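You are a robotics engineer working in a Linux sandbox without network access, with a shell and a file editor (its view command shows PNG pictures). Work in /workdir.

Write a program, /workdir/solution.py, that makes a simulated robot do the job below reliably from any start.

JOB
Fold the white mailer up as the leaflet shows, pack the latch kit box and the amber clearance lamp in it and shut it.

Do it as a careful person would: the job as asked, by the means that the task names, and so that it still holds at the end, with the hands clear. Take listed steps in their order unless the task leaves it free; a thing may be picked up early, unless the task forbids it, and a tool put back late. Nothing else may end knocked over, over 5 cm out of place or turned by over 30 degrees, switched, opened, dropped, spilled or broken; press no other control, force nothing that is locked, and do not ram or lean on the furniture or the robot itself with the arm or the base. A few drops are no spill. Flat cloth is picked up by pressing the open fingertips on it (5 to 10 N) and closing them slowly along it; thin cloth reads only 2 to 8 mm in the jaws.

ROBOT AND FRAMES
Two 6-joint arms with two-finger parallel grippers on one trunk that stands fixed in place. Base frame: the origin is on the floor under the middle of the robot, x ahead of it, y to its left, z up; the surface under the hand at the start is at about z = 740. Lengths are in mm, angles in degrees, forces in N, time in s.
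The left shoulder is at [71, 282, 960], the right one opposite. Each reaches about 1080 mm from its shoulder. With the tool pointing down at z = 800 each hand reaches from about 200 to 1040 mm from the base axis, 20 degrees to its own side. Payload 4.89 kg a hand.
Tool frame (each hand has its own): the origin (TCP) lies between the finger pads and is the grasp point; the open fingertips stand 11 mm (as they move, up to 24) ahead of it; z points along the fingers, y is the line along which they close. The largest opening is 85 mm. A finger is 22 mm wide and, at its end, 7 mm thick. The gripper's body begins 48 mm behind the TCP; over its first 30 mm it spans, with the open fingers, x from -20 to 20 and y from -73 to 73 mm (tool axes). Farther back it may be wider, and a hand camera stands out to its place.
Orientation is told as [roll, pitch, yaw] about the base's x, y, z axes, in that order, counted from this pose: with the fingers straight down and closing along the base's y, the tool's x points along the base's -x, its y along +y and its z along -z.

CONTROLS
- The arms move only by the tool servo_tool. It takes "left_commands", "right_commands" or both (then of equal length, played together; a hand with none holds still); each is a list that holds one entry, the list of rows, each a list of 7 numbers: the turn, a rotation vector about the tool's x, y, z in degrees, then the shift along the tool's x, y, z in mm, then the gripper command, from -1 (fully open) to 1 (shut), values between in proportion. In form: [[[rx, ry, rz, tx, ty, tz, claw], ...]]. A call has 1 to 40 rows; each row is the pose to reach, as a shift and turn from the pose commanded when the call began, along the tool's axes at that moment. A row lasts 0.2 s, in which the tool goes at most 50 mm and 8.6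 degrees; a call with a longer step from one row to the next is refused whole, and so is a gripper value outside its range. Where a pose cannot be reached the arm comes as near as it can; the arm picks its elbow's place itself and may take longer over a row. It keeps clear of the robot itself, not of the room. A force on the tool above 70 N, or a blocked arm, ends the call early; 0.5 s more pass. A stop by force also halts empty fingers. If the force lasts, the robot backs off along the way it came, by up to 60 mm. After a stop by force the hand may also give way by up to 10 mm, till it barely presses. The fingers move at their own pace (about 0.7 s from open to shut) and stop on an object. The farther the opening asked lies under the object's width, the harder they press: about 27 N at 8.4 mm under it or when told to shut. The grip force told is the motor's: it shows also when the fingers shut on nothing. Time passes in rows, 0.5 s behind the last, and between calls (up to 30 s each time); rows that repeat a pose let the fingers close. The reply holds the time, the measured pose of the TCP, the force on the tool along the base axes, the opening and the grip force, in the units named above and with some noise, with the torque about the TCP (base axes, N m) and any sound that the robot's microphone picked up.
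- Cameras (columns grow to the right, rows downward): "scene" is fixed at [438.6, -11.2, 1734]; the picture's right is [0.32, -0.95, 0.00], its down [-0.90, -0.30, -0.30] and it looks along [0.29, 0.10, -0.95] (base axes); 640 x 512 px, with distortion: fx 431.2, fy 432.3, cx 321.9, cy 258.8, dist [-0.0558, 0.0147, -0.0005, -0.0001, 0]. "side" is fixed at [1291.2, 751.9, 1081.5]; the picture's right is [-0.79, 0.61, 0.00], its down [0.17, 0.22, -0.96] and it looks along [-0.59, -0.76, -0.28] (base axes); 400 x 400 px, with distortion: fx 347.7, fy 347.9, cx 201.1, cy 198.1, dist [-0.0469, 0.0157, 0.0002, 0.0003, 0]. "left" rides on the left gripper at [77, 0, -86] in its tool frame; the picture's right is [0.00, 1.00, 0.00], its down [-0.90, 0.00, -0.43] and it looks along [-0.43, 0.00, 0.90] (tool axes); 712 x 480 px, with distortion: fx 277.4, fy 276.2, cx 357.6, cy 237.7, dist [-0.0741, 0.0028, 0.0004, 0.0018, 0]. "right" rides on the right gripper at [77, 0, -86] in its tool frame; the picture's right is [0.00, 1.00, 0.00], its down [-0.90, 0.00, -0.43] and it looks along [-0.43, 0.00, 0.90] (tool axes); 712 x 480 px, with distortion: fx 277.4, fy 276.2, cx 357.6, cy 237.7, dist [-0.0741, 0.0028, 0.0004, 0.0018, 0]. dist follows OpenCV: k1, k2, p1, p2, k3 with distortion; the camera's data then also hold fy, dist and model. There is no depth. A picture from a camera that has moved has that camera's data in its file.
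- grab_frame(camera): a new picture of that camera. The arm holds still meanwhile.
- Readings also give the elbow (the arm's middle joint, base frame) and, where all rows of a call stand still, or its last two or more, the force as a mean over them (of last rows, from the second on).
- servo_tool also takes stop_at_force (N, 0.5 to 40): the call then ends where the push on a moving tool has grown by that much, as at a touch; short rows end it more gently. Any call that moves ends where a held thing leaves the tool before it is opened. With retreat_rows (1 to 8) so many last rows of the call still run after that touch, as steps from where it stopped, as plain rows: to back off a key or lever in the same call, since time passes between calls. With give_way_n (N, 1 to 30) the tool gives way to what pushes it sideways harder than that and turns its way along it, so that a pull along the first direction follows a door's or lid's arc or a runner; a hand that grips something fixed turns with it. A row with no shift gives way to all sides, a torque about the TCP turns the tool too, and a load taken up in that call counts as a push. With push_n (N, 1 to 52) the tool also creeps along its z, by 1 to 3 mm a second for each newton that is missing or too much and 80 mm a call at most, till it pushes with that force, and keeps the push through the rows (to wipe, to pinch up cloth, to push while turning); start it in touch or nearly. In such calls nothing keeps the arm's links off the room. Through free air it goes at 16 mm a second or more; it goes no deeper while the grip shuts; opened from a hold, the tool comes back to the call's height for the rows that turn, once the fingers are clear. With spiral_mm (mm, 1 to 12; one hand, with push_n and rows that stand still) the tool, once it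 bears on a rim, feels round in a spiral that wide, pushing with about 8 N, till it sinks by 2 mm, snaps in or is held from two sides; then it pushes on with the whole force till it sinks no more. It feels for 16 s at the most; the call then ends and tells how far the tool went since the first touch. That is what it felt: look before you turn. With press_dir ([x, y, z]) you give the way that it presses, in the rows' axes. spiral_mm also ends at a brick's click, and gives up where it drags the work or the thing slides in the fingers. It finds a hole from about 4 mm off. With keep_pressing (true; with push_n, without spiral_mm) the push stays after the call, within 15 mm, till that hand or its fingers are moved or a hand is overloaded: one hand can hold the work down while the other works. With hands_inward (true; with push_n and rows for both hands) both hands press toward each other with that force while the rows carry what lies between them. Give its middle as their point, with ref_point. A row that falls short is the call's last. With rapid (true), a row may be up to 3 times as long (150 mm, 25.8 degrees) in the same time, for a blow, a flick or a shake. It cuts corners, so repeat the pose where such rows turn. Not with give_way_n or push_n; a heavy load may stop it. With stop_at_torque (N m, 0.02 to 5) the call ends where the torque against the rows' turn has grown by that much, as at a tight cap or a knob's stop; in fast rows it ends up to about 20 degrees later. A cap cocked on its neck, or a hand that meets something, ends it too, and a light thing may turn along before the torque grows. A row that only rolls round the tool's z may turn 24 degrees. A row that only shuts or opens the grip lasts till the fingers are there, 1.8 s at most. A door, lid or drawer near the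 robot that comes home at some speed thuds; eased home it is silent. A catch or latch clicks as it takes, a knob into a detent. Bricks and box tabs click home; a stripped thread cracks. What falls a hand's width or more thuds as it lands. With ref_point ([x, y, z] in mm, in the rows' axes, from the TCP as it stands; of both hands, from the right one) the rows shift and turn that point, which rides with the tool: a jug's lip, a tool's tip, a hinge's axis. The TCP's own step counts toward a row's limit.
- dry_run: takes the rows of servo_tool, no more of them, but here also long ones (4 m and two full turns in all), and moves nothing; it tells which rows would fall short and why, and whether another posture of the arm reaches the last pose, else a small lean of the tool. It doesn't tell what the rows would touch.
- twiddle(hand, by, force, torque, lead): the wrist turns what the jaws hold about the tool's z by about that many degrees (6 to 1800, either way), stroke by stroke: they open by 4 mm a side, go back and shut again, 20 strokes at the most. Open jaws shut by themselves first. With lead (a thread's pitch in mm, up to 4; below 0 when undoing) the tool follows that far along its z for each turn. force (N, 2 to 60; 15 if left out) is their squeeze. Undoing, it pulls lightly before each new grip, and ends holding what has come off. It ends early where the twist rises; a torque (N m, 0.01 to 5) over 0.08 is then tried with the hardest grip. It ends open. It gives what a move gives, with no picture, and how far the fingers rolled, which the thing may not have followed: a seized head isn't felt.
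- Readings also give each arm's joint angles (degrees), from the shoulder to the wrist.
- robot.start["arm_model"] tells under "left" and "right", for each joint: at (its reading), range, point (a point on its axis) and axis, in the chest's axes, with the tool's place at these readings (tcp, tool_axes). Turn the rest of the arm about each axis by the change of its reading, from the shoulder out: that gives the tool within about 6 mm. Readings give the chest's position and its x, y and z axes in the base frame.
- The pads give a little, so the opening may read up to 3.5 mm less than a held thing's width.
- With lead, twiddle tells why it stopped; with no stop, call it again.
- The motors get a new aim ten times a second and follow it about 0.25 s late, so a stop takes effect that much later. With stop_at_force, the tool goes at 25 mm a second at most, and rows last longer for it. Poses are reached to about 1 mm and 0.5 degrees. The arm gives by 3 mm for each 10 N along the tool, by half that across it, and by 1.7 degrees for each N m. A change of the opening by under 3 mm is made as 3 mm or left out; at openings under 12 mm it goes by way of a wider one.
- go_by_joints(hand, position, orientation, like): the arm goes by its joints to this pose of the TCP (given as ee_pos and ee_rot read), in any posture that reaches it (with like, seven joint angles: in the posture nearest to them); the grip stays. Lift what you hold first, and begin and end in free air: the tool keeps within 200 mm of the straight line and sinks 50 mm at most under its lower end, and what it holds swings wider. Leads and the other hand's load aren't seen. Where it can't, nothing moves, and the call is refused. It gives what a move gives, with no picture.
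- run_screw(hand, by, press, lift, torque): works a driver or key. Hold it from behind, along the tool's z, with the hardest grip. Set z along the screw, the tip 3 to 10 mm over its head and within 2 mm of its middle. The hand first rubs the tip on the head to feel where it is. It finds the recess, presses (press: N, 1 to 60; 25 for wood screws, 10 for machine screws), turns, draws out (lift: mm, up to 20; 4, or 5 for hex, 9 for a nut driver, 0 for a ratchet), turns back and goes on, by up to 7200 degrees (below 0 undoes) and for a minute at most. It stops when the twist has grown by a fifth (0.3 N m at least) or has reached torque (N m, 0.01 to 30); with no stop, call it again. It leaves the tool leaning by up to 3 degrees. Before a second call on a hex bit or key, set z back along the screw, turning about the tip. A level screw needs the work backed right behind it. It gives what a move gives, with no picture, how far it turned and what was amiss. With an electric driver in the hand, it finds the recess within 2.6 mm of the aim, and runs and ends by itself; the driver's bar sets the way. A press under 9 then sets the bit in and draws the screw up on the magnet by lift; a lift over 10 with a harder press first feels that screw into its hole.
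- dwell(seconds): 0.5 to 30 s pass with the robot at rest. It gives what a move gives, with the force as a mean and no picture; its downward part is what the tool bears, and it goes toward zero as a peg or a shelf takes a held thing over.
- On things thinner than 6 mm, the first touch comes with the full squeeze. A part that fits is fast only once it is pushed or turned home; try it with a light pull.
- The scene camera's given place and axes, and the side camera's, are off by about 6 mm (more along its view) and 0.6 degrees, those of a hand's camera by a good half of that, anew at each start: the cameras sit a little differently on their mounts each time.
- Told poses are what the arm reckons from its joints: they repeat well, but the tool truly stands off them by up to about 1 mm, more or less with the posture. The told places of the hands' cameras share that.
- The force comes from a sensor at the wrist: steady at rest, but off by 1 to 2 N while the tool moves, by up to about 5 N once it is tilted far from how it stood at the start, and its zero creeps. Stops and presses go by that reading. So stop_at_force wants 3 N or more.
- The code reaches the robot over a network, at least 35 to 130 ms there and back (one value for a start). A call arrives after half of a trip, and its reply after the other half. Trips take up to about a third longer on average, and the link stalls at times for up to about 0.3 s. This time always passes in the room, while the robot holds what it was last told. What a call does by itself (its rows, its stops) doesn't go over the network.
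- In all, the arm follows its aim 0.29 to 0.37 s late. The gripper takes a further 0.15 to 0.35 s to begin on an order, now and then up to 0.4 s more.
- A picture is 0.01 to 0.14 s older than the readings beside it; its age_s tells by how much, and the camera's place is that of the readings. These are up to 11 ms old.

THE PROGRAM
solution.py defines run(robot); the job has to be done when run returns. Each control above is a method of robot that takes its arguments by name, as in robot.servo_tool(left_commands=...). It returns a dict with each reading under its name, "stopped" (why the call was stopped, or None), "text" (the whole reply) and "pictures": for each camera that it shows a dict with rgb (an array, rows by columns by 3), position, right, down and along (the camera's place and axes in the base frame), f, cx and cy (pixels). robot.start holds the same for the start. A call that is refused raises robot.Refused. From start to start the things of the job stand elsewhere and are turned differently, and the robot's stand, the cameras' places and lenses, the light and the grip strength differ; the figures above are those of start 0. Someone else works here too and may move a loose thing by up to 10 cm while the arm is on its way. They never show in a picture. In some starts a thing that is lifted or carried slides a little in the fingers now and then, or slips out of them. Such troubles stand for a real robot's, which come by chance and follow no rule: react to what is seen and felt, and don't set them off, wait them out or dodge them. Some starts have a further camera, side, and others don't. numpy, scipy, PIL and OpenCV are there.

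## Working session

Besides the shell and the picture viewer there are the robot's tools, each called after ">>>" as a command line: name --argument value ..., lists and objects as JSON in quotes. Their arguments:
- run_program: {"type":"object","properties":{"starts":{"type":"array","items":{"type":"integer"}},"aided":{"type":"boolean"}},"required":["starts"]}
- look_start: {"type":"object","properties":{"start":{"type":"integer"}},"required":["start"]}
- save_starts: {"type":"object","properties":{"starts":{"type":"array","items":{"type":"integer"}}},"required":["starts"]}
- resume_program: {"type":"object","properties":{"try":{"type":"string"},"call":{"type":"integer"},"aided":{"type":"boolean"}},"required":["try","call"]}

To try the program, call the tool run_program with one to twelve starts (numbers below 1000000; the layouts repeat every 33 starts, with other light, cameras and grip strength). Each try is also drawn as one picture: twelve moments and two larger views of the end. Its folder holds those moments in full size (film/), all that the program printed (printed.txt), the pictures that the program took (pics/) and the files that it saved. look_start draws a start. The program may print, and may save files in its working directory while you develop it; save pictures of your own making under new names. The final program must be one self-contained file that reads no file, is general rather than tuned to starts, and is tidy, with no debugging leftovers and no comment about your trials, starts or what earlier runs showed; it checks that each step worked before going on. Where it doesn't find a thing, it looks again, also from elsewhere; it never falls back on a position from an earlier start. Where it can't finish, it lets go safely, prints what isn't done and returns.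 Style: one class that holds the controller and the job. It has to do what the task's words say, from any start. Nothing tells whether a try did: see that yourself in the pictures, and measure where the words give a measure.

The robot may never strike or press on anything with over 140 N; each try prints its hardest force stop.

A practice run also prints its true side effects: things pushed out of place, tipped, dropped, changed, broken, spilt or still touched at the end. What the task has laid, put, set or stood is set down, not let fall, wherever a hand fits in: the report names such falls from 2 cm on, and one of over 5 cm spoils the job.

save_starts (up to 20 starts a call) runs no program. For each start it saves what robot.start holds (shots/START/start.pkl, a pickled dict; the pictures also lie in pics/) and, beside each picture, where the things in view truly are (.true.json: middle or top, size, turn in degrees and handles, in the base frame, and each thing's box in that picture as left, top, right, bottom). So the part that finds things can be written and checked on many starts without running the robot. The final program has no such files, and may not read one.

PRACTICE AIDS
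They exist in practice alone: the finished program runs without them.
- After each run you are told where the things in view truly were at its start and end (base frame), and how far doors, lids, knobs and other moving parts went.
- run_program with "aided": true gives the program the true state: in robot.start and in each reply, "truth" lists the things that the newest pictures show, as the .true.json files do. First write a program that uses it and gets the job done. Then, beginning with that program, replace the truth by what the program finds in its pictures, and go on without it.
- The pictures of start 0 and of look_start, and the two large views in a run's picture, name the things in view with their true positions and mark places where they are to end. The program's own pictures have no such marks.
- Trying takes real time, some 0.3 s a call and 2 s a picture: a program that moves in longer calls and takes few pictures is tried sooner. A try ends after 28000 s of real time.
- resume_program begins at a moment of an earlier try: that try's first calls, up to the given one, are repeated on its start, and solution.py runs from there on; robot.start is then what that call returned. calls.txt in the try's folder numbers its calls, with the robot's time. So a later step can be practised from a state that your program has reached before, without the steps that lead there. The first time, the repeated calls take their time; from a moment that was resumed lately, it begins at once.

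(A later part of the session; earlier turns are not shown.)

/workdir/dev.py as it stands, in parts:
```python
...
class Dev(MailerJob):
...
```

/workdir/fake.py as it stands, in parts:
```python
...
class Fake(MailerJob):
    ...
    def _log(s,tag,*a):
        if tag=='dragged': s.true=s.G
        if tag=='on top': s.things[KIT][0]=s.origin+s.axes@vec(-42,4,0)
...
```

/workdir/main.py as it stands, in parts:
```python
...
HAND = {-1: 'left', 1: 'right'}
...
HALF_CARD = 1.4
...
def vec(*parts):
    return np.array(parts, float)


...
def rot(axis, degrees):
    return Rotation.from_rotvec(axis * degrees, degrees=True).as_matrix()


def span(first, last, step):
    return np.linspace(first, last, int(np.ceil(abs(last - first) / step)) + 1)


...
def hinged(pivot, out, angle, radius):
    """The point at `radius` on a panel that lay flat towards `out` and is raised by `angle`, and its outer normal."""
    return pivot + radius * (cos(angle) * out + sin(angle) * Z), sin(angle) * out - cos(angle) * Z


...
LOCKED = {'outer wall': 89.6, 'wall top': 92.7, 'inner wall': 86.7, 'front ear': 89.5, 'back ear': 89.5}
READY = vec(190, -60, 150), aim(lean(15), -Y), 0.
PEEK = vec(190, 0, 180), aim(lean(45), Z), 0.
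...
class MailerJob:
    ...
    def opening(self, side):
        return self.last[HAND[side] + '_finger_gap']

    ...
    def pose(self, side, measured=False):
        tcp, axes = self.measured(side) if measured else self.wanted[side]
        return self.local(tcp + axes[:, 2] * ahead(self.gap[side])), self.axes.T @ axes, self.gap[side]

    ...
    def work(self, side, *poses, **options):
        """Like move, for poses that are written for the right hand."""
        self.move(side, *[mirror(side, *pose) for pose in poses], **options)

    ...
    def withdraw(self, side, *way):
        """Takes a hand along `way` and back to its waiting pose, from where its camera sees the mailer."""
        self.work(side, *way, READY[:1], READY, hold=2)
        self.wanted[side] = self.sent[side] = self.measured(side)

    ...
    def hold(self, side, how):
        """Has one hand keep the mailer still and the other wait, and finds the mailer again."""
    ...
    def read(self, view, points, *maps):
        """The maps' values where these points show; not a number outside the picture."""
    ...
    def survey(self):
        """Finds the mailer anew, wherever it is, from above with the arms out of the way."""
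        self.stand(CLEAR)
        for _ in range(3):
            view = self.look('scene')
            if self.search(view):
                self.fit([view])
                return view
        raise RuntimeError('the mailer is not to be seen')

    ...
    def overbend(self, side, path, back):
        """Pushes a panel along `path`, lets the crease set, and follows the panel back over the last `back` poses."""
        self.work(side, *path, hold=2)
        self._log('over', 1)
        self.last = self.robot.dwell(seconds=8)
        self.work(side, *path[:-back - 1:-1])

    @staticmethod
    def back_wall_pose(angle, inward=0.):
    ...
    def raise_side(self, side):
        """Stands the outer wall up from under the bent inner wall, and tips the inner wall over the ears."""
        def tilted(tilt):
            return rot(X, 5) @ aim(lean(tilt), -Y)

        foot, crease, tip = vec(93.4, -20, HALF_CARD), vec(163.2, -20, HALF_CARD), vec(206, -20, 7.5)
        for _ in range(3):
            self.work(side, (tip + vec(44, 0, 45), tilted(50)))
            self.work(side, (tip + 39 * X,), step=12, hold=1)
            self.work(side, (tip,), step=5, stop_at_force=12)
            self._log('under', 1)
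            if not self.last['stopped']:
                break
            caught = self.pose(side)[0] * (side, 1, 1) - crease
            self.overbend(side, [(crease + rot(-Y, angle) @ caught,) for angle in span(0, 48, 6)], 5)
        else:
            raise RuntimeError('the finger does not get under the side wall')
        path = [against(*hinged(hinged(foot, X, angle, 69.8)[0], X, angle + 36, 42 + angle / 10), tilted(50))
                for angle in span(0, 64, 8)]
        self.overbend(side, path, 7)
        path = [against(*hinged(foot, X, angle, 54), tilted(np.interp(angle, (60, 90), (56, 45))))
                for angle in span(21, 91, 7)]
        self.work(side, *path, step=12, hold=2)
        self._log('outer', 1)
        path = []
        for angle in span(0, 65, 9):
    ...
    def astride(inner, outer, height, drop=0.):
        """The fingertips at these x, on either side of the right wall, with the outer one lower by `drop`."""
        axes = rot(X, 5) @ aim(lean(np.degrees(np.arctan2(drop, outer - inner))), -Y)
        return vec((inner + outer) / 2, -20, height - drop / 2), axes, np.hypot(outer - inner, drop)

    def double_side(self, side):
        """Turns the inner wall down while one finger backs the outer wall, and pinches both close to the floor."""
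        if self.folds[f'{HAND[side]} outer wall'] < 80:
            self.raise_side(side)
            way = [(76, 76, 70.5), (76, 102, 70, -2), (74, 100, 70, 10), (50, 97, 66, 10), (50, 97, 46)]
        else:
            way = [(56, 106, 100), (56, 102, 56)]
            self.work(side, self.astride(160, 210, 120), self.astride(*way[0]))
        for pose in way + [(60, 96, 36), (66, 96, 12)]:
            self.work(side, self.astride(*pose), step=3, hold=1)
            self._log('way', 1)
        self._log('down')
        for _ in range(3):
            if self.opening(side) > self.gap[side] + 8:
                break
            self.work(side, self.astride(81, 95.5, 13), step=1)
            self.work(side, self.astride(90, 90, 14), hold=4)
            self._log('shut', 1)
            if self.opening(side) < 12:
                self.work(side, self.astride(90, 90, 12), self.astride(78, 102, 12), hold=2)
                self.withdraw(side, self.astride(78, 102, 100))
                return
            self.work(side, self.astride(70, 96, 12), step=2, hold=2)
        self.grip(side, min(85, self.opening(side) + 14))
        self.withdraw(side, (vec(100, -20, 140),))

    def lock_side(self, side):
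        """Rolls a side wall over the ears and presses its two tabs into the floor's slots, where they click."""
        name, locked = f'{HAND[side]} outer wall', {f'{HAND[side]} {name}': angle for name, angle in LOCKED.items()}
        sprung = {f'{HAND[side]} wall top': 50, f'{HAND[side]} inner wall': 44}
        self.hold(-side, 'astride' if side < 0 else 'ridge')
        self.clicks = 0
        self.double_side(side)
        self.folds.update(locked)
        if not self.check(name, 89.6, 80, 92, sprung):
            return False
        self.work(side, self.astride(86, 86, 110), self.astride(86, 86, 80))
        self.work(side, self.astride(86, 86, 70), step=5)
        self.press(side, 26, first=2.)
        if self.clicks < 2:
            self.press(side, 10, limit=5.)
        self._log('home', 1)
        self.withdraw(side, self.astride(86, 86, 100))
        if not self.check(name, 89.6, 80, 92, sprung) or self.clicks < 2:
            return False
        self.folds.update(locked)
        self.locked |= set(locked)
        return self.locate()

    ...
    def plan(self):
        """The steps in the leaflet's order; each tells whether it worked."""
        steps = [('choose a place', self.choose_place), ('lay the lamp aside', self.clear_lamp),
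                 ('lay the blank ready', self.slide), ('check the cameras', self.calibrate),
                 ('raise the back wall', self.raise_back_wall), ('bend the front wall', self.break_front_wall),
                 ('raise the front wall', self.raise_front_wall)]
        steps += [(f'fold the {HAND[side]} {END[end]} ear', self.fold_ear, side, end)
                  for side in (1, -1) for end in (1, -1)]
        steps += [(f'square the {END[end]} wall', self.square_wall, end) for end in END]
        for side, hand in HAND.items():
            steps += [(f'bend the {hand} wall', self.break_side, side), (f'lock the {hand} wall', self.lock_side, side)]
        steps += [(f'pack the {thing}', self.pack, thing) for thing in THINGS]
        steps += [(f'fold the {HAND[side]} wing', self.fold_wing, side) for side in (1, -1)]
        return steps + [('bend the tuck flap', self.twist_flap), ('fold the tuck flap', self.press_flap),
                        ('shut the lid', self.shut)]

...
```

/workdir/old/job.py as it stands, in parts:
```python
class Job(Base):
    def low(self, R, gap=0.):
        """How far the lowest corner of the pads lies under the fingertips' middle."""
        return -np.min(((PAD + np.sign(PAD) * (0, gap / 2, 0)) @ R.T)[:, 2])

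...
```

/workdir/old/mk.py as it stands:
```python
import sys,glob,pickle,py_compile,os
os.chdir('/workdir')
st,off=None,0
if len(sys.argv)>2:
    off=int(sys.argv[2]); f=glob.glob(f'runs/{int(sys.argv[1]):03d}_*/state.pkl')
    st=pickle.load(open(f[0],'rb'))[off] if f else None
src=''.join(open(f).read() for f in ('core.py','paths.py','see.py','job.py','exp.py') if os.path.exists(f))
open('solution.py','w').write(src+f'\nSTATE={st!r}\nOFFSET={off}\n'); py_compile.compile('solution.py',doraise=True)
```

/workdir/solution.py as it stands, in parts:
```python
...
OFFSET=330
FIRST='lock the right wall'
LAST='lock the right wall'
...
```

>>> resume_program --try "061_start11" --call 330 --aided true

```text
start 11: the program ran to its end; ended at 718 s after 106 calls; force stops 0; side effects: ml box left side is still touched; ml box left roll is still touched; picture: runs/063_start11/film.png
truly, at the start (base frame, mm): white mailer middle [743.0, 230.0, 741.0], turned -121.0 degrees; latch kit box middle [1018.0, 354.0, 749.0], turned -152.0 degrees; white mailer inside top [746.0, 228.0, 743.0], turned -121.0 degrees; amber clearance lamp middle [510.0, -43.0, 749.0], turned -125.0 degrees; white mailer right inner wall middle [643.0, 63.0, 741.0], turned to 0.0 degrees (shut 90.0, open 0.0); white mailer right wall top middle [661.0, 92.0, 741.0], turned to 0.0 degrees (shut 90.0, open 0.0); brown bullet plug middle [656.0, -301.0, 746.0], turned 45.0 degrees; brown bullet plug middle [634.0, -324.0, 746.0], turned 45.0 degrees; white mailer right outer wall middle [678.0, 122.0, 741.0], turned to -0.0 degrees (shut 90.0, open 0.0); green bullet plug middle [617.0, -340.0, 746.0], turned 45.0 degrees; green bullet plug middle [595.0, -363.0,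 746.0], turned 45.0 degrees; white mailer right back ear middle [756.0, 89.0, 741.0], turned to 0.0 degrees (shut 90.0, open 0.0); white mailer right front ear middle [612.0, 175.0, 741.0], turned to -0.0 degrees (shut 90.0, open 0.0); white mailer front wall middle [669.0, 273.0, 741.0], turned to 0.0 degrees (shut 90.0, open 0.0); white mailer left front ear middle [729.0, 370.0, 741.0], turned to -0.0 degrees (shut 90.0, open 0.0); white mailer right lid wing middle [834.0, 52.0, 741.0], turned to 0.0 degrees (shut 90.0, open 0.0)
truly, at the end (base frame, mm): white mailer middle [629.0, 5.0, 741.0], turned -105.0 degrees; latch kit box middle [1018.0, 354.0, 749.0], turned -152.0 degrees; white mailer inside top [633.0, 4.0, 743.0], turned -105.0 degrees; amber clearance lamp middle [386.0, -93.0, 749.0], turned -134.0 degrees; white mailer left wall top middle [651.0, 91.0, 804.0], turned to 92.8 degrees (shut 90.0, open 0.0); white mailer left outer wall middle [652.0, 95.0, 773.0], turned to 90.4 degrees (shut 90.0, open 0.0); white mailer left inner wall middle [651.0, 88.0, 773.0], turned to 86.6 degrees (shut 90.0, open 0.0); white mailer left lid wing middle [714.0, 91.0, 857.0], turned to 1.2 degrees (shut 90.0, open 0.0); white mailer front wall middle [576.0, 19.0, 773.0], turned to 89.3 degrees (shut 90.0, open 0.0); white mailer lid middle [688.0, -10.0, 857.0], turned to -6.0 degrees (shut 90.0, open 0.0); white mailer back wall middle [682.0, -9.0, 773.0], turned to 89.3 degrees (shut 90.0, open 0.0); white mailer right lid wing middle [661.0, -112.0, 857.0], turned to 1.0 degrees (shut 90.0, open 0.0); white mailer right wall top middle [606.0, -82.0, 804.0], turned to 93.5 degrees (shut 90.0, open 0.0); white mailer tuck flap middle [697.0, -13.0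, 936.0], turned to 0.0 degrees (shut 90.0, open 0.0); white mailer right front ear middle [577.0, -75.0, 772.0], turned to 89.5 degrees (shut 90.0, open 0.0); white mailer right outer wall middle [605.0, -86.0, 773.0], turned to 89.6 degrees (shut 90.0, open 0.0)
truly, parts that move: white mailer right inner wall turns from 90 (shut) to 0 (open) degrees: 0 at the start, 0 to 109.1 on the way, 85.7 at the end; white mailer right wall top turns from 90 (shut) to 0 (open) degrees: 0 at the start, 0 to 98.3 on the way, 93.5 at the end; white mailer right outer wall turns from 90 (shut) to 0 (open) degrees: -0 at the start, -0 to 90.4 on the way, 89.6 at the end; white mailer right back ear turns from 90 (shut) to 0 (open) degrees: 0 at the start, 0 to 90 on the way, 89.3 at the end; white mailer right front ear turns from 90 (shut) to 0 (open) degrees: -0 at the start, -0 to 90 on the way, 89.5 at the end; white mailer front wall turns from 90 (shut) to 0 (open) degrees: 0 at the start, 0 to 89.3 on the way, 89.3 at the end; white mailer left front ear turns from 90 (shut) to 0 (open) degrees: -0 at the start, -0 to 90.5 on the way, 90.5 at the end; white mailer right lid wing turns from 90 (shut) to 0 (open) degrees: 0 at the start, 0 to 1.1 on the way, 1 at the end
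The mailer is folded, packed and shut.
```

```bash
cd /workdir && grep -v "left the tool" runs/063_start11/dev.txt | cut -c1-220
```

```text
== lock the right wall #330 t=620
   held l [-95.2 -13.6  62.7] F[-0.7 -2.2 22.9] g53.1 
   under l [-96.  -13.5  62.9] F[-0.9 -2.4 22.6] g53.1 r [206.3 -20.4   7.8] F[-0.5  0.6 -0.5] g0.0 RFear=86/83
   over l [-96.2 -13.5  62.9] F[-1.5 -2.2 22.5] g53.1 r [120.  -19.8 112.7] F[ 0.1  0.9 -0.6] g0.0 RFear=86/83 RIwall=39/24 ROwall=58/0 RWtop=7/0
   outer l [-96.4 -13.4  62.8] F[-3.2 -1.8 21. ] g53.1 r [ 98.4 -19.6  55.8] F[ 0.5  0.2 -1. ] g0.0 RBear=89/86 RFear=89/83 ROwall=89/0
   top l [-97.3 -13.1  62.8] F[-6.2 -1.6 19.9] g53.1 r [ 77.4 -19.9  71. ] F[0.9 0.  3. ] g0.0 RBear=90/86 RFear=90/83 RIwall=35/24 ROwall=90/0 RWtop=51/0
   way l [-97.2 -13.1  62.8] F[-6.4 -1.4 19.9] g53.1 r [ 76.2 -19.7  71. ] F[2.5 0.3 1.9] g0.0 RBear=90/86 RFear=90/83 RIwall=35/24 ROwall=90/0 RWtop=51/0
   way l [-97.1 -13.   62.8] F[-5.7 -1.4 19.7] g53.1 r [ 88.9 -20.2  72.4] F[0.3 0.4 1.8] g26.4 RBear=89/86 RFear=89/83 RIwall=39/24 ROwall=87/0 RWtop=53/0
   way l [-97.  -13.   62.8] F[-6.2 -1.5 20.1] g53.1 r [ 87.  -19.7  66. ] F[-0.2  0.9  2.4] g26.9 RBear=89/86 RFear=89/83 RIwall=39/24 ROwall=88/0 RWtop=51/0
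   way l [-97.  -13.   62.7] F[-5.6 -1.4 20. ] g53.1 r [ 73.5 -19.7  62.2] F[0.9 1.4 1.3] g48.0 RBear=90/86 RFear=90/83 RIwall=41/24 ROwall=90/0 RWtop=53/0
   way l [-96.9 -13.   62.7] F[-5.4 -1.6 19.7] g53.1 r [ 73.6 -19.7  47.1] F[0.8 1.2 1.5] g48.0 RBear=90/86 RFear=90/83 RIwall=48/24 ROwall=90/0 RWtop=71/0
   way l [-96.8 -13.1  62.7] F[-5.6 -1.5 19.8] g53.1 r [ 77.6 -19.9  36.5] F[0.3 0.1 1.5] g36.5 RBear=89/86 RFear=89/83 RIwall=48/24 ROwall=88/0 RWtop=90/0
   way l [-96.9 -13.   62.6] F[-4.9 -1.5 20.2] g53.1 r [ 80.6 -20.1  12.7] F[-0.5  1.2  1.2] g30.1 RFear=89/83 RIwall=61/24 ROwall=89/0 RWtop=98/0
   down l [-96.9 -13.   62.6] F[-4.9 -1.5 20.2] g53.1 r [ 80.6 -20.1  12.7] F[-0.5  1.2  1.2] g30.1 
   shut l [-95.5 -12.9  62.7] F[-1.8 -0.9 19.9] g52.8 r [ 90.7 -20.4  14.5] F[ 3.7 -1.2  2.1] g9.1 RFear=90/83 RIwall=109/24 ROwall=90/0 RWtop=71/0
   scan right outer wall: 87.0 lead 60 true 89.7 RWtop=78/93
   ** heard: click, click
   home l [-95.9 -14.5  62.6] F[-1.5 -0.5 19.1] g52.8 r [ 84.5 -20.1  63.7] F[ 1.6 -3.9 22.3] g0.0 
   scan right outer wall: 87.0 lead 54 true 89.6 
The mailer is folded, packed and shut.
== END #436 t=716
```

```bash
cd /workdir && f(){ echo "--- $1"; grep -v "row [0-9]* (\(left\|right\) hand): the held thing left the tool; the commanded pose is now the measured one$" runs/061_start$1/dev.txt | sed -n "/== $2/,/== $3/p" | cut -c1-190; }; f 9 "bend the front" "raise the front"; f 10 "pack the latch" "pack the amber"; f 14 "pack the amber" "fold the right wing"; f 15 "lay the lamp" "lay the blank"; for n in 10 14 15 17; do grep -A40 "== bend the tuck" runs/061_start$n/dev.txt | grep "scan\|lean\|down\| in \|pressed" | cut -c1-70 | tr '\n' '|'; echo; done
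```

```text
--- 9
== bend the front wall #122 t=213
   held l [-45.  -15.5   9.8] F[  2.1 -10.3  31.5] g0.0 
   edge -2.8 0.2 0.0
   edge l [-45.3 -14.3  10. ] F[ 1.7 -5.  30. ] g0.0 r [ -22.7 -120.6    0.3] F[ 1.  -9.   1.2] g0.0 
   arc l [-45.3 -12.8  10. ] F[ 1.2 -1.8 29.2] g0.0 r [-22.9 -86.8  51.3] F[ 0.2 -0.6 -0.3] g0.0 
   fit [668.8   0.9] -105.5 moved [-0.7  4.   0.7] n 456/0 sd 0.23 ERR [-0.4  0.8] 0.2
   scan front wall: 0.0 lead -274 true 0.8 Fwall=1/26
   scan front wall: 0.0 lead -350 true 0.8 Fwall=1/26
  FAILED break_front_wall ()
   edge -1.9 0.1 0.0
   edge l [-45.  -16.2  10. ] F[ 0.5 -1.  28.5] g0.0 r [ -23.2 -121.9    0.3] F[  0.3 -10.4   2.3] g0.0 
   arc l [-45.1 -15.4  10. ] F[ 0.7  0.9 28.1] g0.0 r [-22.6 -90.4  53.9] F[ 2.8 -8.5  6.4] g0.0 
   scan front wall: 27.5 lead 217 true 26.7 
== raise the front wall #179 t=309
--- 10
== pack the latch kit box #548 t=1006
   seen latch kit box (array([-422.5,  287.5]), np.float64(136.6)) true (array([-422.7,  287.8,    9. ]), np.float64(136.9), 0)
Trouble: something is in the way of the left hand
   at feel_to:263 < pick:936 < fetch:977 < pack:1001 < safely:1159
   trouble l [-422.8  286.8   19.4] F[ 1.9 -0.   2.3] g70.0 
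  FAILED pack ('latch kit box',)
   seen latch kit box (array([-479.5,  286.1]), np.float64(136.1)) true (array([-479.8,  286.2,    9. ]), np.float64(136.8), 0)
   grip l [-479.5  286.1    6.2] F[1.6 1.5 1.1] g48.0 
   seen latch kit box (array([-225.5,  -19. ]), np.float64(90.0)) true (array([-225.6,  -22.4,   35. ]), np.float64(89.9), 1)
   down l [-18.9   2.8   9.2] F[0.8 0.5 2.1] g48.0 
   seen latch kit box (array([-19.5,   5. ]), np.float64(90.0)) true (array([-19.2,   3.2,  12. ]), np.float64(89.8), 0)
   held r [ 95.3 -13.4  63. ] F[ 3.6 -0.7 20.1] g51.6 
   on top l [-19.5   4.4  24.8] F[ 0.5 -0.1  8.6] g0.0 r [ 95.4 -13.4  62.9] F[ 3.2 -0.7 19.5] g51.6 
   dragged l [-42.    4.   24.9] F[ 4.8 -0.6  6.5] g0.0 r [ 95.4 -13.4  62.9] F[ 2.8 -0.6 19.7] g51.6 
   seen latch kit box (array([-38.5,   5. ]), np.float64(90.0)) true (array([-38.3,   3.2,  12. ]), np.float64(90.8), 0)
== pack the amber clearance lamp #621 t=1117
--- 14
== pack the amber clearance lamp #465 t=871
   seen amber clearance lamp (array([ 177.3, -215.7]), np.float64(146.3)) true (array([ 178.5, -214.7,    9.3]), np.float64(146.5), 0)
   grip r [ 176.9 -215.3    6.2] F[ 0.2 -0.6  1.4] g36.0 
   at play:237 < move:244 < fetch:983 < pack:1001 < safely:1159
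   trouble r [ 177.1 -215.    32.1] F[-0.3 -0.6  1. ] g24.5 
  FAILED pack ('amber clearance lamp',)
   seen amber clearance lamp None true (array([ 171.4, -217. ,    9.3]), np.float64(153.3), 0)
   seen amber clearance lamp (array([ 170.7, -218.4]), np.float64(153.0)) true (array([ 171.4, -217. ,    9.3]), np.float64(153.3), 0)
   grip r [ 172.1 -218.8    6.6] F[-0.  -0.7  0.9] g36.0 
   seen amber clearance lamp (array([ 130., -148.]), np.float64(90.0)) true (array([ 131.3, -150.2,   35.3]), np.float64(90.2), 0)
   down r [24.   2.7  9. ] F[-0.8  0.8  1.8] g36.0 
   seen amber clearance lamp (array([24.3,  2.5]), np.float64(90.9)) true (array([24.6,  3.4, 12.3]), np.float64(90.3), 0)
== fold the right wing #513 t=938
--- 15
== lay the lamp aside #2 t=3
   seen amber clearance lamp (array([259.8,  93.5]), np.float64(0.0)) true (array([258.4,  92.6,   9. ]), np.float64(179.3), 0)
Trouble: something is in the way of the right hand
   at feel_to:263 < pick:936 < clear_lamp:649 < safely:1159
   trouble l [  -0.9 -457.3  259.7] F[0.2 0.3 0.4] g0.0 r [259.4  93.5  21.4] F[-0.8 -0.4  1.2] g58.4 
  FAILED clear_lamp ()
   seen amber clearance lamp (array([303.2, 131.9]), np.float64(0.0)) true (array([301.8, 130.4,   9. ]), np.float64(0.3), 0)
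   grip l [  -1.6 -456.8  260.1] F[-0.   0.9  0.4] g0.0 r [304.4 131.6   6.6] F[-0.2 -0.7 -0.5] g36.0 
   down l [  -1.7 -456.9  260.1] F[-0.2  0.3  0.5] g0.0 r [350.2  21.3   6.5] F[-0.5 -0.4  0.8] g36.0 
== lay the blank ready #29 t=36
   scan tuck flap: 50.0 lead 50 true 49.0 LWtop=90/93 Lwing=96/93|   lean -7.4 47.8 -7.1|   scan tuck flap: 70.0 lead 51 true 69.8 LWtop=90/93|   lean -7.2 69.1 -6.8|   !! stopped in row 3 (right hand): the held thing left the tool; the|   down l [-15.4  56.3 159.8] F[-1.   0.2  3.4] g60.8 r [ 95.3 -14.5  |   !! stopped in row 9 (left hand): the held thing left the tool; the |   in l [-14.7  -4.6  71.9] F[-1.1  2.  11.8] g78.4 r [ 95.  -13.3  62|   pressed l [-17.4 -38.6  61.4] F[-1.2 -3.9 17.3] g0.0 r [ 94.7 -13.2|   !! stopped in row 3 (right hand): the held thing left the tool; the|   scan lid: 89.5 lead 108 true None LIwall=90/87 LWtop=90/93|
   scan tuck flap: 47.5 lead 60 true 48.7 |   lean -8.5 47.1 -8.1|   scan tuck flap: 70.0 lead 64 true 70.7 |   lean -8.0 68.8 -7.5|   !! stopped in row 3 (right hand): the held thing left the tool; the|   down l [-14.8  57.1 160.4] F[-1.3  0.2  1.7] g60.4 r [ 95.2 -12.6  |   in l [-15.1  -4.6  72.5] F[0.3 2.9 8. ] g78.0 r [ 94.9 -12.5  61.7]|   pressed l [-17.7 -39.2  61.4] F[-1.5 -2.2 14. ] g0.0 r [ 94.7 -12.5|   !! stopped in row 3 (right hand): the held thing left the tool; the|   scan lid: 92.0 lead 97 true None |
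   scan tuck flap: 50.0 lead 65 true 49.0 |   lean -7.2 47.7 -7.4|   scan tuck flap: 70.0 lead 68 true 70.8 |   lean -7.2 70.2 -7.1|   !! stopped in row 3 (right hand): the held thing left the tool; the|   down l [-15.1  56.7 160.1] F[ 0.4 -1.3  2.9] g60.1 r [ 94.6 -13.1  |   in l [-14.8  -5.   70.8] F[-1.4 -2.9  9.7] g78.8 r [ 94.4 -13.1  62|   pressed l [-18.  -38.3  62. ] F[-1.4 -2.8 15.7] g0.0 r [ 94.1 -13.2|   !! stopped in row 4 (right hand): the held thing left the tool; the|   scan lid: 92.0 lead 161 true None |
   scan tuck flap: 50.0 lead 66 true 49.0 |   lean -7.3 47.8 -7.3|   scan tuck flap: 67.5 lead 52 true 69.3 |   lean -7.1 67.9 -6.8|   !! stopped in row 3 (right hand): the held thing left the tool; the|   down l [-16.3  57.2 159.8] F[ 0.8 -0.6  2.6] g60.3 r [ 95.8 -12.7  |   !! stopped in row 9 (left hand): the held thing left the tool; the |   in l [-14.8  -4.6  71.1] F[-0.5  0.3 10.2] g78.3 r [ 95.4 -12.   62|   pressed l [-17.4 -38.   60.9] F[-1.7 -1.9 14.4] g0.0 r [ 94.8 -11.9|   !! stopped in row 3 (right hand): the held thing left the tool; the|   scan lid: 89.5 lead 204 true None |
```

```bash
cd /workdir && python3 - <<'E'
s=open('main.py').read()
s=s.replace('''        for pose in way + [(60, 96, 36), (66, 96, 12)]:
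            self.work(side, self.astride(*pose), step=3, hold=1)
            self._log('way', 1)
        self._log('down')
''','''        self.work(side, *[self.astride(*pose) for pose in way + [(60, 96, 36), (66, 96, 12)]], step=3, hold=2)
        self._log('down', 1)
''')
open('main.py','w').write(s)
E
cat > x7.py <<'E'

_opening = Dev.opening
Dev.opening = lambda self, side: _opening(self, side) + (9 if self.__dict__.get('tries') == 1 and side > 0 and 25 < self.gap[1] < 32 and self.pose(1)[0][2] < 20 else 0)
_check = Dev.check
def check(self, *a, **k):
    ok = _check(self, *a, **k)
    return ok and self.tries != 2
Dev.check = check
E
python3 mk.py 61/11 "lock the right" to="lock the right" tries=4 look x=x7.py
```

```text
resume 061_start11 330 lock the right wall
```

>>> resume_program --try "061_start11" --call 330 --aided true

```text
start 11: the program ran to its end; ended at 855 s after 165 calls; force stops 0; side effects: none; picture: runs/064_start11/film.png
truly, at the start (base frame, mm): white mailer middle [743.0, 230.0, 741.0], turned -121.0 degrees; latch kit box middle [1018.0, 354.0, 749.0], turned -152.0 degrees; white mailer inside top [746.0, 228.0, 743.0], turned -121.0 degrees; amber clearance lamp middle [510.0, -43.0, 749.0], turned -125.0 degrees; white mailer right inner wall middle [643.0, 63.0, 741.0], turned to 0.0 degrees (shut 90.0, open 0.0); white mailer right wall top middle [661.0, 92.0, 741.0], turned to 0.0 degrees (shut 90.0, open 0.0); brown bullet plug middle [656.0, -301.0, 746.0], turned 45.0 degrees; brown bullet plug middle [634.0, -324.0, 746.0], turned 45.0 degrees; white mailer right outer wall middle [678.0, 122.0, 741.0], turned to -0.0 degrees (shut 90.0, open 0.0); green bullet plug middle [617.0, -340.0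, 746.0], turned 45.0 degrees; green bullet plug middle [595.0, -363.0, 746.0], turned 45.0 degrees; white mailer right back ear middle [756.0, 89.0, 741.0], turned to 0.0 degrees (shut 90.0, open 0.0); white mailer right front ear middle [612.0, 175.0, 741.0], turned to -0.0 degrees (shut 90.0, open 0.0); white mailer front wall middle [669.0, 273.0, 741.0], turned to 0.0 degrees (shut 90.0, open 0.0); white mailer left front ear middle [729.0, 370.0, 741.0], turned to -0.0 degrees (shut 90.0, open 0.0); white mailer right lid wing middle [834.0, 52.0, 741.0], turned to 0.0 degrees (shut 90.0, open 0.0)
truly, at the end (base frame, mm): white mailer middle [629.0, -6.0, 741.0], turned -102.0 degrees; latch kit box middle [1018.0, 354.0, 749.0], turned -152.0 degrees; white mailer inside top [633.0, -7.0, 743.0], turned -102.0 degrees; amber clearance lamp middle [386.0, -93.0, 749.0], turned -134.0 degrees; white mailer left wall top middle [648.0, 82.0, 804.0], turned to 91.8 degrees (shut 90.0, open 0.0); white mailer left outer wall middle [649.0, 85.0, 773.0], turned to 89.6 degrees (shut 90.0, open 0.0); white mailer left inner wall middle [647.0, 78.0, 773.0], turned to 87.5 degrees (shut 90.0, open 0.0); white mailer left lid wing middle [711.0, 84.0, 857.0], turned to 1.1 degrees (shut 90.0, open 0.0); white mailer front wall middle [577.0, 5.0, 773.0], turned to 90.2 degrees (shut 90.0, open 0.0); white mailer back wall middle [683.0, -18.0, 773.0], turned to 89.0 degrees (shut 90.0, open 0.0); white mailer lid middle [690.0, -19.0, 856.0], turned to -6.6 degrees (shut 90.0, open 0.0); white mailer right wall top middle [602.0, -137.0, 794.0], turned to 42.6 degrees (shut 90.0, open 0.0); white mailer right inner wall middle [608.0, -109.0, 810.0], turned to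 62.0 degrees (shut 90.0, open 0.0); white mailer right lid wing middle [668.0, -122.0, 857.0], turned to 0.9 degrees (shut 90.0, open 0.0); white mailer right front ear middle [581.0, -90.0, 772.0], turned to 86.6 degrees (shut 90.0, open 0.0); white mailer right outer wall middle [606.0, -117.0, 766.0], turned to 50.6 degrees (shut 90.0, open 0.0)
truly, parts that move: white mailer right inner wall turns from 90 (shut) to 0 (open) degrees: 0 at the start, 0 to 93.3 on the way, 62 at the end; white mailer right wall top turns from 90 (shut) to 0 (open) degrees: 0 at the start, 0 to 98.2 on the way, 42.6 at the end; white mailer right outer wall turns from 90 (shut) to 0 (open) degrees: -0 at the start, -0 to 91.1 on the way, 50.6 at the end; white mailer right back ear turns from 90 (shut) to 0 (open) degrees: 0 at the start, 0 to 114.9 on the way, 91.2 at the end; white mailer right front ear turns from 90 (shut) to 0 (open) degrees: -0 at the start, -0 to 114.8 on the way, 86.6 at the end; white mailer front wall turns from 90 (shut) to 0 (open) degrees: 0 at the start, 0 to 91.2 on the way, 90.2 at the end; white mailer left front ear turns from 90 (shut) to 0 (open) degrees: -0 at the start, -0 to 90.6 on the way, 89.7 at the end; white mailer right lid wing turns from 90 (shut) to 0 (open) degrees: 0 at the start, 0 to 1.1 on the way, 0.9 at the end
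  FAILED lock_side (1,)
  FAILED lock_side (1,)
  FAILED lock_side (1,)
  FAILED lock_side (1,)
Not done: lock the right wall
```

```bash
cd /workdir && grep -v "left the tool" runs/064_start11/dev.txt | sed 's/ l \[[^]]*\] F\[[^]]*\] g[0-9.]*//' | cut -c1-170
```

```text
== lock the right wall #330 t=620
   held 
   under r [205.6 -20.3   8. ] F[-0.1  0.7 -0.1] g0.0 RFear=86/83
   over r [120.2 -19.8 113.1] F[ 0.1  0.4 -0.6] g0.0 RFear=86/83 RIwall=39/24 ROwall=57/0 RWtop=8/0
   outer r [ 98.5 -19.8  56.3] F[ 0.2  0.3 -0.4] g0.0 RBear=89/86 RFear=89/83 ROwall=89/0
   top r [ 77.2 -19.9  70.4] F[0.7 0.6 3.5] g0.0 RBear=90/86 RFear=90/83 RIwall=36/24 ROwall=90/0 RWtop=53/0
   down r [ 80.2 -20.3  12.7] F[-0.5  0.2  0.5] g38.1 RBear=89/86 RFear=89/83 RIwall=61/24 ROwall=89/0 RWtop=98/0
   scan right outer wall: 49.7 lead -88 true None RFear=86/89 RIwall=31/87 RWtop=56/93
   scan right outer wall: 49.7 lead -135 true None RFear=86/89 RIwall=31/87 RWtop=56/93
  FAILED lock_side (1,)
   under r [205.6 -20.4   7.5] F[-0.6 -0.5  0.5] g0.0 RFear=86/89 RIwall=31/40 RWtop=56/48
   over r [119.7 -20.8 112.4] F[-1.2  0.2  0.2] g0.0 RFear=86/89 RIwall=31/40 RWtop=56/48
   outer r [ 98.7 -20.5  55.5] F[1.9 0.6 0.1] g0.0 RIwall=31/40 ROwall=90/50 RWtop=55/48
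   top r [ 77.5 -20.6  68.3] F[0.  0.7 0.5] g0.0 RIwall=37/40 ROwall=67/50 RWtop=72/48
   down r [ 75.9 -18.9  20.6] F[-12.9   1.7  16.4] g72.0 Fwall=91/89 RIwall=93/40 ROwall=85/50 RWtop=43/48
   fit [628.7  -1.5] -104.0 moved [8.3 1.1 0.7] n 385/4 sd 0.39 ERR [-1.5  0.9] -0.1
   scan right outer wall: 49.7 lead -95 true 51.0 RIwall=54/87 ROwall=51/90 RWtop=43/93
   scan right outer wall: 49.7 lead -145 true 51.0 RIwall=54/87 ROwall=51/90 RWtop=43/93
   fit [628.3  -1.4] -104.1 moved [-0.  -0.4 -0.1] n 675/5 sd 0.28 ERR [-1.6  0.6] -0.2
  FAILED lock_side (1,)
   under r [206.2 -20.3   7.5] F[-0.7  0.2  0.5] g0.0 RIwall=54/46 RWtop=43/50
   over r [120.3 -20.7 112.4] F[-0.1  0.4  0.3] g0.0 RIwall=54/46 RWtop=43/50
   outer r [ 98.5 -20.2  56.1] F[ 0.2  0.  -0.5] g0.0 RIwall=54/46 ROwall=89/51 RWtop=43/50
   top r [ 78.5 -20.5  68.5] F[ 0.8 -0.2  0.5] g0.0 RIwall=68/46 ROwall=58/51
   down r [ 81.8 -18.5  15.5] F[ 4.   1.5 13.9] g72.0 RBear=95/89 RIwall=57/46 ROwall=62/51 RWtop=60/50
   fit [628.3  -5.5] -103.1 moved [3.9 0.9 1. ] n 363/3 sd 0.42 ERR [-1.1  0.7] -0.2
   scan right outer wall: 47.2 lead -91 true 50.0 RFear=87/90 RIwall=62/87 ROwall=50/90 RWtop=43/93
   scan right outer wall: 49.7 lead -127 true 50.0 RFear=87/90 RIwall=62/87 ROwall=50/90 RWtop=43/93
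  FAILED lock_side (1,)
   under r [205.6 -19.8   7.7] F[-0.7 -0.5 -0.3] g0.0 RFear=87/89 RIwall=62/50 RWtop=43/54
   over r [120.4 -20.4 113.6] F[-0.3 -0.3  0. ] g0.0 RFear=87/89 RIwall=62/50 RWtop=43/54
   outer r [ 98.1 -19.6  56.2] F[ 0.3 -0.9 -0.8] g0.0 RIwall=62/50 ROwall=89/50 RWtop=43/54
   top r [ 88.2 -20.9  69. ] F[31.7 -4.3  2.5] g0.0 RBear=115/90 RFear=115/89 RIwall=62/50 ROwall=91/50 RWtop=43/54
   down r [ 80.7 -18.9  15.8] F[1.2 2.2 6.4] g72.0 RBear=92/90 RIwall=63/50 ROwall=61/50
   fit [630.4  -5.8] -102.1 moved [-0.3  2.2  1. ] n 371/1 sd 0.39 ERR [-0.7  1. ] -0.3
   scan right outer wall: 49.7 lead -98 true 50.6 RFear=87/89 RIwall=62/87 ROwall=51/90 RWtop=43/93
   scan right outer wall: 49.7 lead -142 true 50.6 RFear=87/89 RIwall=62/87 ROwall=51/90 RWtop=43/93
  FAILED lock_side (1,)
Not done: lock the right wall
== END #495 t=855
```

```bash
cd /workdir && python3 - <<'E'
s=open('main.py').read()
a=s.index('''        """Turns the inner wall down while'''); b=s.index('''        for _ in range(3):
            if self.opening(side) > self.gap[side] + 8:''')
s=s[:a]+'''        """Takes a curled side wall between the fingers, stands it up, turns its inner wall down and pinches both low."""
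        tip, axes, gap = self.astride(50, 97, 66, 10)
        turns = [rot(Y, 90 - angle) for angle in span(self.folds[f'{HAND[side]} outer wall'] - 8, 90, 6)]
        path = [(FOOT + turn @ (tip - FOOT), turn @ axes, gap) for turn in turns]
        tip, axes, _ = path[0]
        self.work(side, (tip - 90 * axes[:, 2], axes, gap))
        self._log('before', 1)
        self.work(side, path[0], step=8, hold=1)
        self._log('caught', 1)
        self.work(side, *path, step=8, hold=1)
        self._log('up', 1)
        self.work(side, *[self.astride(*way) for way in ((50, 97, 46), (60, 96, 36), (66, 96, 12))], step=3, hold=2)
        self._log('down', 1)
'''+s[b:]
s=s.replace('''        self.work(side, *path, hold=2)
        self._log('top', 1)
''','''        self.work(side, *path, hold=2)
        self._log('top', 1)
        self.withdraw(side, *path[::-1], (vec(170, -20, 70),))
        self.folds.update({f'{HAND[side]} wall top': 28, f'{HAND[side]} inner wall': 25})
        return self.check(f'{HAND[side]} outer wall', 50, 38, 75)
''')
s=s.replace('''        foot, crease, tip = vec(93.4, -20, HALF_CARD), vec(163.2, -20, HALF_CARD), vec(206, -20, 7.5)
''','''        self.hold(-side, 'astride' if side < 0 else 'ridge')
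        crease, tip = FOOT + 69.8 * X, vec(206, -20, 7.5)
''')
s=s.replace('hinged(foot','hinged(FOOT')
s=s.replace('''READY = vec(''','''FOOT = vec(93.4, -20, HALF_CARD)
READY = vec(''')
s=s.replace('''            steps += [(f'bend the {hand} wall', self.break_side, side), (f'lock the {hand} wall', self.lock_side, side)]
''','''            steps += [(f'{verb} the {hand} wall', step, side)
                      for verb, step in (('bend', self.break_side), ('raise', self.raise_side), ('lock', self.lock_side))]
''')
open('main.py','w').write(s)
E
cat >> x7.py <<'E'
FIRST_ = 'raise the right wall'
E
python3 mk.py 61/11 "lock the right" to="lock the right" tries=4 look x=x7.py && sed -i "s/^FIRST='lock the right wall'/FIRST='raise the right wall'/" solution.py && sed -i 's/return ok and self.tries != 2/return ok and not (self.tries == 2 and a[1] > 80)/' solution.py x7.py
```

```text
resume 061_start11 330 lock the right wall
```

>>> resume_program --try "061_start11" --call 330 --aided true

```text
start 11: the program ran to its end; ended at 782 s after 156 calls; force stops 0; side effects: ml box left side is still touched; ml box left roll is still touched; picture: runs/065_start11/film.png
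truly, at the start (base frame, mm): white mailer middle [743.0, 230.0, 741.0], turned -121.0 degrees; latch kit box middle [1018.0, 354.0, 749.0], turned -152.0 degrees; white mailer inside top [746.0, 228.0, 743.0], turned -121.0 degrees; amber clearance lamp middle [510.0, -43.0, 749.0], turned -125.0 degrees; white mailer right inner wall middle [643.0, 63.0, 741.0], turned to 0.0 degrees (shut 90.0, open 0.0); white mailer right wall top middle [661.0, 92.0, 741.0], turned to 0.0 degrees (shut 90.0, open 0.0); brown bullet plug middle [656.0, -301.0, 746.0], turned 45.0 degrees; brown bullet plug middle [634.0, -324.0, 746.0], turned 45.0 degrees; white mailer right outer wall middle [678.0, 122.0, 741.0], turned to -0.0 degrees (shut 90.0, open 0.0); green bullet plug middle [617.0, -340.0, 746.0], turned 45.0 degrees; green bullet plug middle [595.0, -363.0, 746.0], turned 45.0 degrees; white mailer right back ear middle [756.0, 89.0, 741.0], turned to 0.0 degrees (shut 90.0, open 0.0); white mailer right front ear middle [612.0, 175.0, 741.0], turned to -0.0 degrees (shut 90.0, open 0.0); white mailer front wall middle [669.0, 273.0, 741.0], turned to 0.0 degrees (shut 90.0, open 0.0); white mailer left front ear middle [729.0, 370.0, 741.0], turned to -0.0 degrees (shut 90.0, open 0.0); white mailer right lid wing middle [834.0, 52.0, 741.0], turned to 0.0 degrees (shut 90.0, open 0.0)
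truly, at the end (base frame, mm): white mailer middle [629.0, 4.0, 742.0], turned -104.0 degrees; latch kit box middle [1018.0, 354.0, 749.0], turned -152.0 degrees; white mailer inside top [633.0, 3.0, 743.0], turned -104.0 degrees; amber clearance lamp middle [386.0, -93.0, 749.0], turned -134.0 degrees; white mailer left wall top middle [652.0, 91.0, 804.0], turned to 92.8 degrees (shut 90.0, open 0.0); white mailer left outer wall middle [653.0, 94.0, 773.0], turned to 90.4 degrees (shut 90.0, open 0.0); white mailer left inner wall middle [651.0, 87.0, 773.0], turned to 86.6 degrees (shut 90.0, open 0.0); white mailer left lid wing middle [714.0, 91.0, 857.0], turned to 1.1 degrees (shut 90.0, open 0.0); white mailer front wall middle [577.0, 18.0, 773.0], turned to 89.4 degrees (shut 90.0, open 0.0); white mailer lid middle [688.0, -11.0, 857.0], turned to -6.0 degrees (shut 90.0, open 0.0); white mailer back wall middle [682.0, -9.0, 773.0], turned to 89.4 degrees (shut 90.0, open 0.0); white mailer right lid wing middle [662.0, -113.0, 857.0], turned to 0.9 degrees (shut 90.0, open 0.0); white mailer right wall top middle [607.0, -83.0, 804.0], turned to 93.7 degrees (shut 90.0, open 0.0); white mailer tuck flap middle [697.0, -13.0, 936.0], turned to -0.0 degrees (shut 90.0, open 0.0); white mailer right front ear middle [578.0, -76.0, 772.0], turned to 89.5 degrees (shut 90.0, open 0.0); white mailer right outer wall middle [606.0, -86.0, 773.0], turned to 89.6 degrees (shut 90.0, open 0.0)
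truly, parts that move: white mailer right inner wall turns from 90 (shut) to 0 (open) degrees: 0 at the start, 0 to 109.5 on the way, 85.6 at the end; white mailer right wall top turns from 90 (shut) to 0 (open) degrees: 0 at the start, 0 to 98.4 on the way, 93.7 at the end; white mailer right outer wall turns from 90 (shut) to 0 (open) degrees: -0 at the start, -0 to 90.6 on the way, 89.6 at the end; white mailer right back ear turns from 90 (shut) to 0 (open) degrees: 0 at the start, 0 to 96.6 on the way, 89.5 at the end; white mailer right front ear turns from 90 (shut) to 0 (open) degrees: -0 at the start, -0 to 96 on the way, 89.5 at the end; white mailer front wall turns from 90 (shut) to 0 (open) degrees: 0 at the start, 0 to 89.4 on the way, 89.4 at the end; white mailer left front ear turns from 90 (shut) to 0 (open) degrees: -0 at the start, -0 to 90.3 on the way, 90.3 at the end; white mailer right lid wing turns from 90 (shut) to 0 (open) degrees: 0 at the start, 0 to 1.1 on the way, 0.9 at the end
  FAILED lock_side (1,)
  FAILED lock_side (1,)
The mailer is folded, packed and shut.
```

```bash
cd /workdir && grep -v "left the tool" runs/065_start11/dev.txt | sed 's/ l \[[^]]*\] F\[[^]]*\] g[0-9.]*//; s/R[FB]ear=[89][0-9]\/[0-9]* //g' | cut -c1-170
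```

```text
== raise the right wall #330 t=620
   held 
   under r [205.4 -19.7   8.9] F[-0.5  0.4 -0.7] g0.0 ROwall=3/0
   over r [120.3 -19.5 114. ] F[-0.2  0.5  0.2] g0.0 RIwall=39/24 ROwall=58/0 RWtop=8/0
   outer r [ 98.8 -20.   56.1] F[-0.1  0.2 -1. ] g0.0 ROwall=90/0
   top r [ 78.1 -19.9  71.4] F[3.9 0.1 5.2] g0.0 RIwall=41/24 ROwall=91/0 RWtop=46/0
   scan right outer wall: 47.5 lead 72 true None RWtop=21/28
== lock the right wall #375 t=678
   before r [203.1 -27.1  99. ] F[-1.3  0.9  0.6] g48.0 RWtop=21/25
   caught r [125.4 -19.4  55.7] F[-0.2  0.4  2.5] g48.3 RIwall=26/22 ROwall=69/49
   up r [ 73.3 -19.2  61.7] F[ 1.6 -0.2  1.5] g48.0 RIwall=48/22 ROwall=90/49 RWtop=48/25
   down r [ 81.4 -19.1  11.9] F[ 1.8 -1.  -0.3] g38.6 RIwall=55/22 ROwall=89/49 RWtop=97/25
   scan right outer wall: 49.7 lead -80 true None RIwall=31/87 RWtop=55/93
   scan right outer wall: 49.7 lead -128 true None RIwall=31/87 RWtop=55/93
  FAILED lock_side (1,)
   before r [200.1 -27.4 102.6] F[-1.2  0.9  1.3] g48.3 RIwall=31/40 RWtop=55/47
   caught r [123.2 -19.8  56.1] F[-0.3  1.3  1. ] g48.3 RIwall=31/40 RWtop=58/47
   up r [ 73.4 -20.1  61.1] F[ 1.   0.7 -0.6] g48.3 RIwall=34/40 ROwall=88/51 RWtop=62/47
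   down r [ 80.5 -19.9  11.6] F[1.5 0.4 1.6] g30.7 RIwall=59/40 ROwall=90/51 RWtop=98/47
   shut r [ 91.7 -19.9  14.2] F[ 5.5 -0.2  3.2] g9.1 RIwall=110/40 ROwall=90/51 RWtop=71/47
   scan right outer wall: 87.0 lead 56 true 89.6 RWtop=80/93
  FAILED lock_side (1,)
   before r [119.3 -28.2 146.3] F[-0.7 -0.5 -0.9] g48.3 RIwall=99/86 RWtop=80/93
   caught r [ 84.3 -20.4  63. ] F[0.  0.3 0.1] g48.3 RIwall=99/86 RWtop=80/93
   ** heard: click, click
   up r [ 73.8 -20.   61.3] F[ 0.   0.6 -0.8] g48.3 RIwall=99/86 RWtop=80/93
   down r [ 81.2 -20.3  11.4] F[ 1.3  0.5 -0.2] g30.1 RIwall=98/86 RWtop=81/93
   shut r [ 90.8 -20.3  13.3] F[ 3.6 -0.3 -1.1] g9.6 RIwall=99/86 RWtop=81/93
   scan right outer wall: 87.0 lead 56 true 89.6 RWtop=82/93
   home r [ 85.1 -20.   64.7] F[ 0.6 -1.6 23.5] g0.0 
   scan right outer wall: 87.0 lead 60 true 89.6 
The mailer is folded, packed and shut.
== END #486 t=781
```

```bash
cd /workdir; ls; wc -l main.py; cat mk.py
```

```text
__pycache__
base.py
box.txt
brief.sh
dev.py
edge.pkl
edge.py
fake.py
geo.py
goals.pkl
kin.py
leaf.pkl
leaf.py
lib.py
main.py
main_048.py
mk.py
mk.sh
model.py
mont.py
old
pics
prof.py
resid.py
rolls.py
runs
scan2.py
scans.py
shots
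show.py
solution.py
start0
sweep.py
t1.py
t2.py
t3.py
t4.py
t5.py
t6.py
t7.py
v
x1.py
x2.py
x3.py
x4.py
x5.py
x6.py
x7.py
zoom.py
1214 main.py
"""mk.py [run[/start] step-prefix] [to=step-prefix] [look] [tries=N] | final"""
import sys,glob,pickle,py_compile,os,re
os.chdir('/workdir')
src=open('main.py').read()
if 'final' in sys.argv:
    src=''.join(l for l in src.splitlines(True) if not l.lstrip().startswith('self._'))
    assert 'self._' not in src
else:
    ns={}; exec(src,ns)
    class R: start=pickle.load(open('shots/0/start.pkl','rb'))
    names=[s[0] for s in ns['MailerJob'](R).plan()]
    full=lambda p:[n for n in names if n.startswith(p)][0]
    a=[x for x in sys.argv[1:] if '=' not in x and x not in('look','lenient','-v')]; kw=dict(x.split('=') for x in sys.argv[1:] if '=' in x)
    st,off,first=None,0,None
    if a:
        r,_,n=a[0].partition('/'); d=glob.glob(f'runs/{int(r):03d}_*{n and "start"+n}')[0]; S=pickle.load(open(d+'/state.pkl','rb'))
        first=full(a[1]); off,_,st=S[first] if first in S else S['END']
        print('resume',d[5:],off,first)
    src+=open('dev.py').read()+(open(kw['x']).read() if 'x' in kw else '')+f'\nSTATE={st!r}\nOFFSET={off}\nFIRST={first!r}\nLAST={full(kw["to"]) if "to" in kw else None!r}\nLOOK={"look" in sys.argv}\nLENIENT={"lenient" in sys.argv}\nVERBOSE={"-v" in sys.argv}\nTRIES={kw.get("tries",9)}\n'
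open('solution.py','w').write(src); py_compile.compile('solution.py',doraise=True)
```

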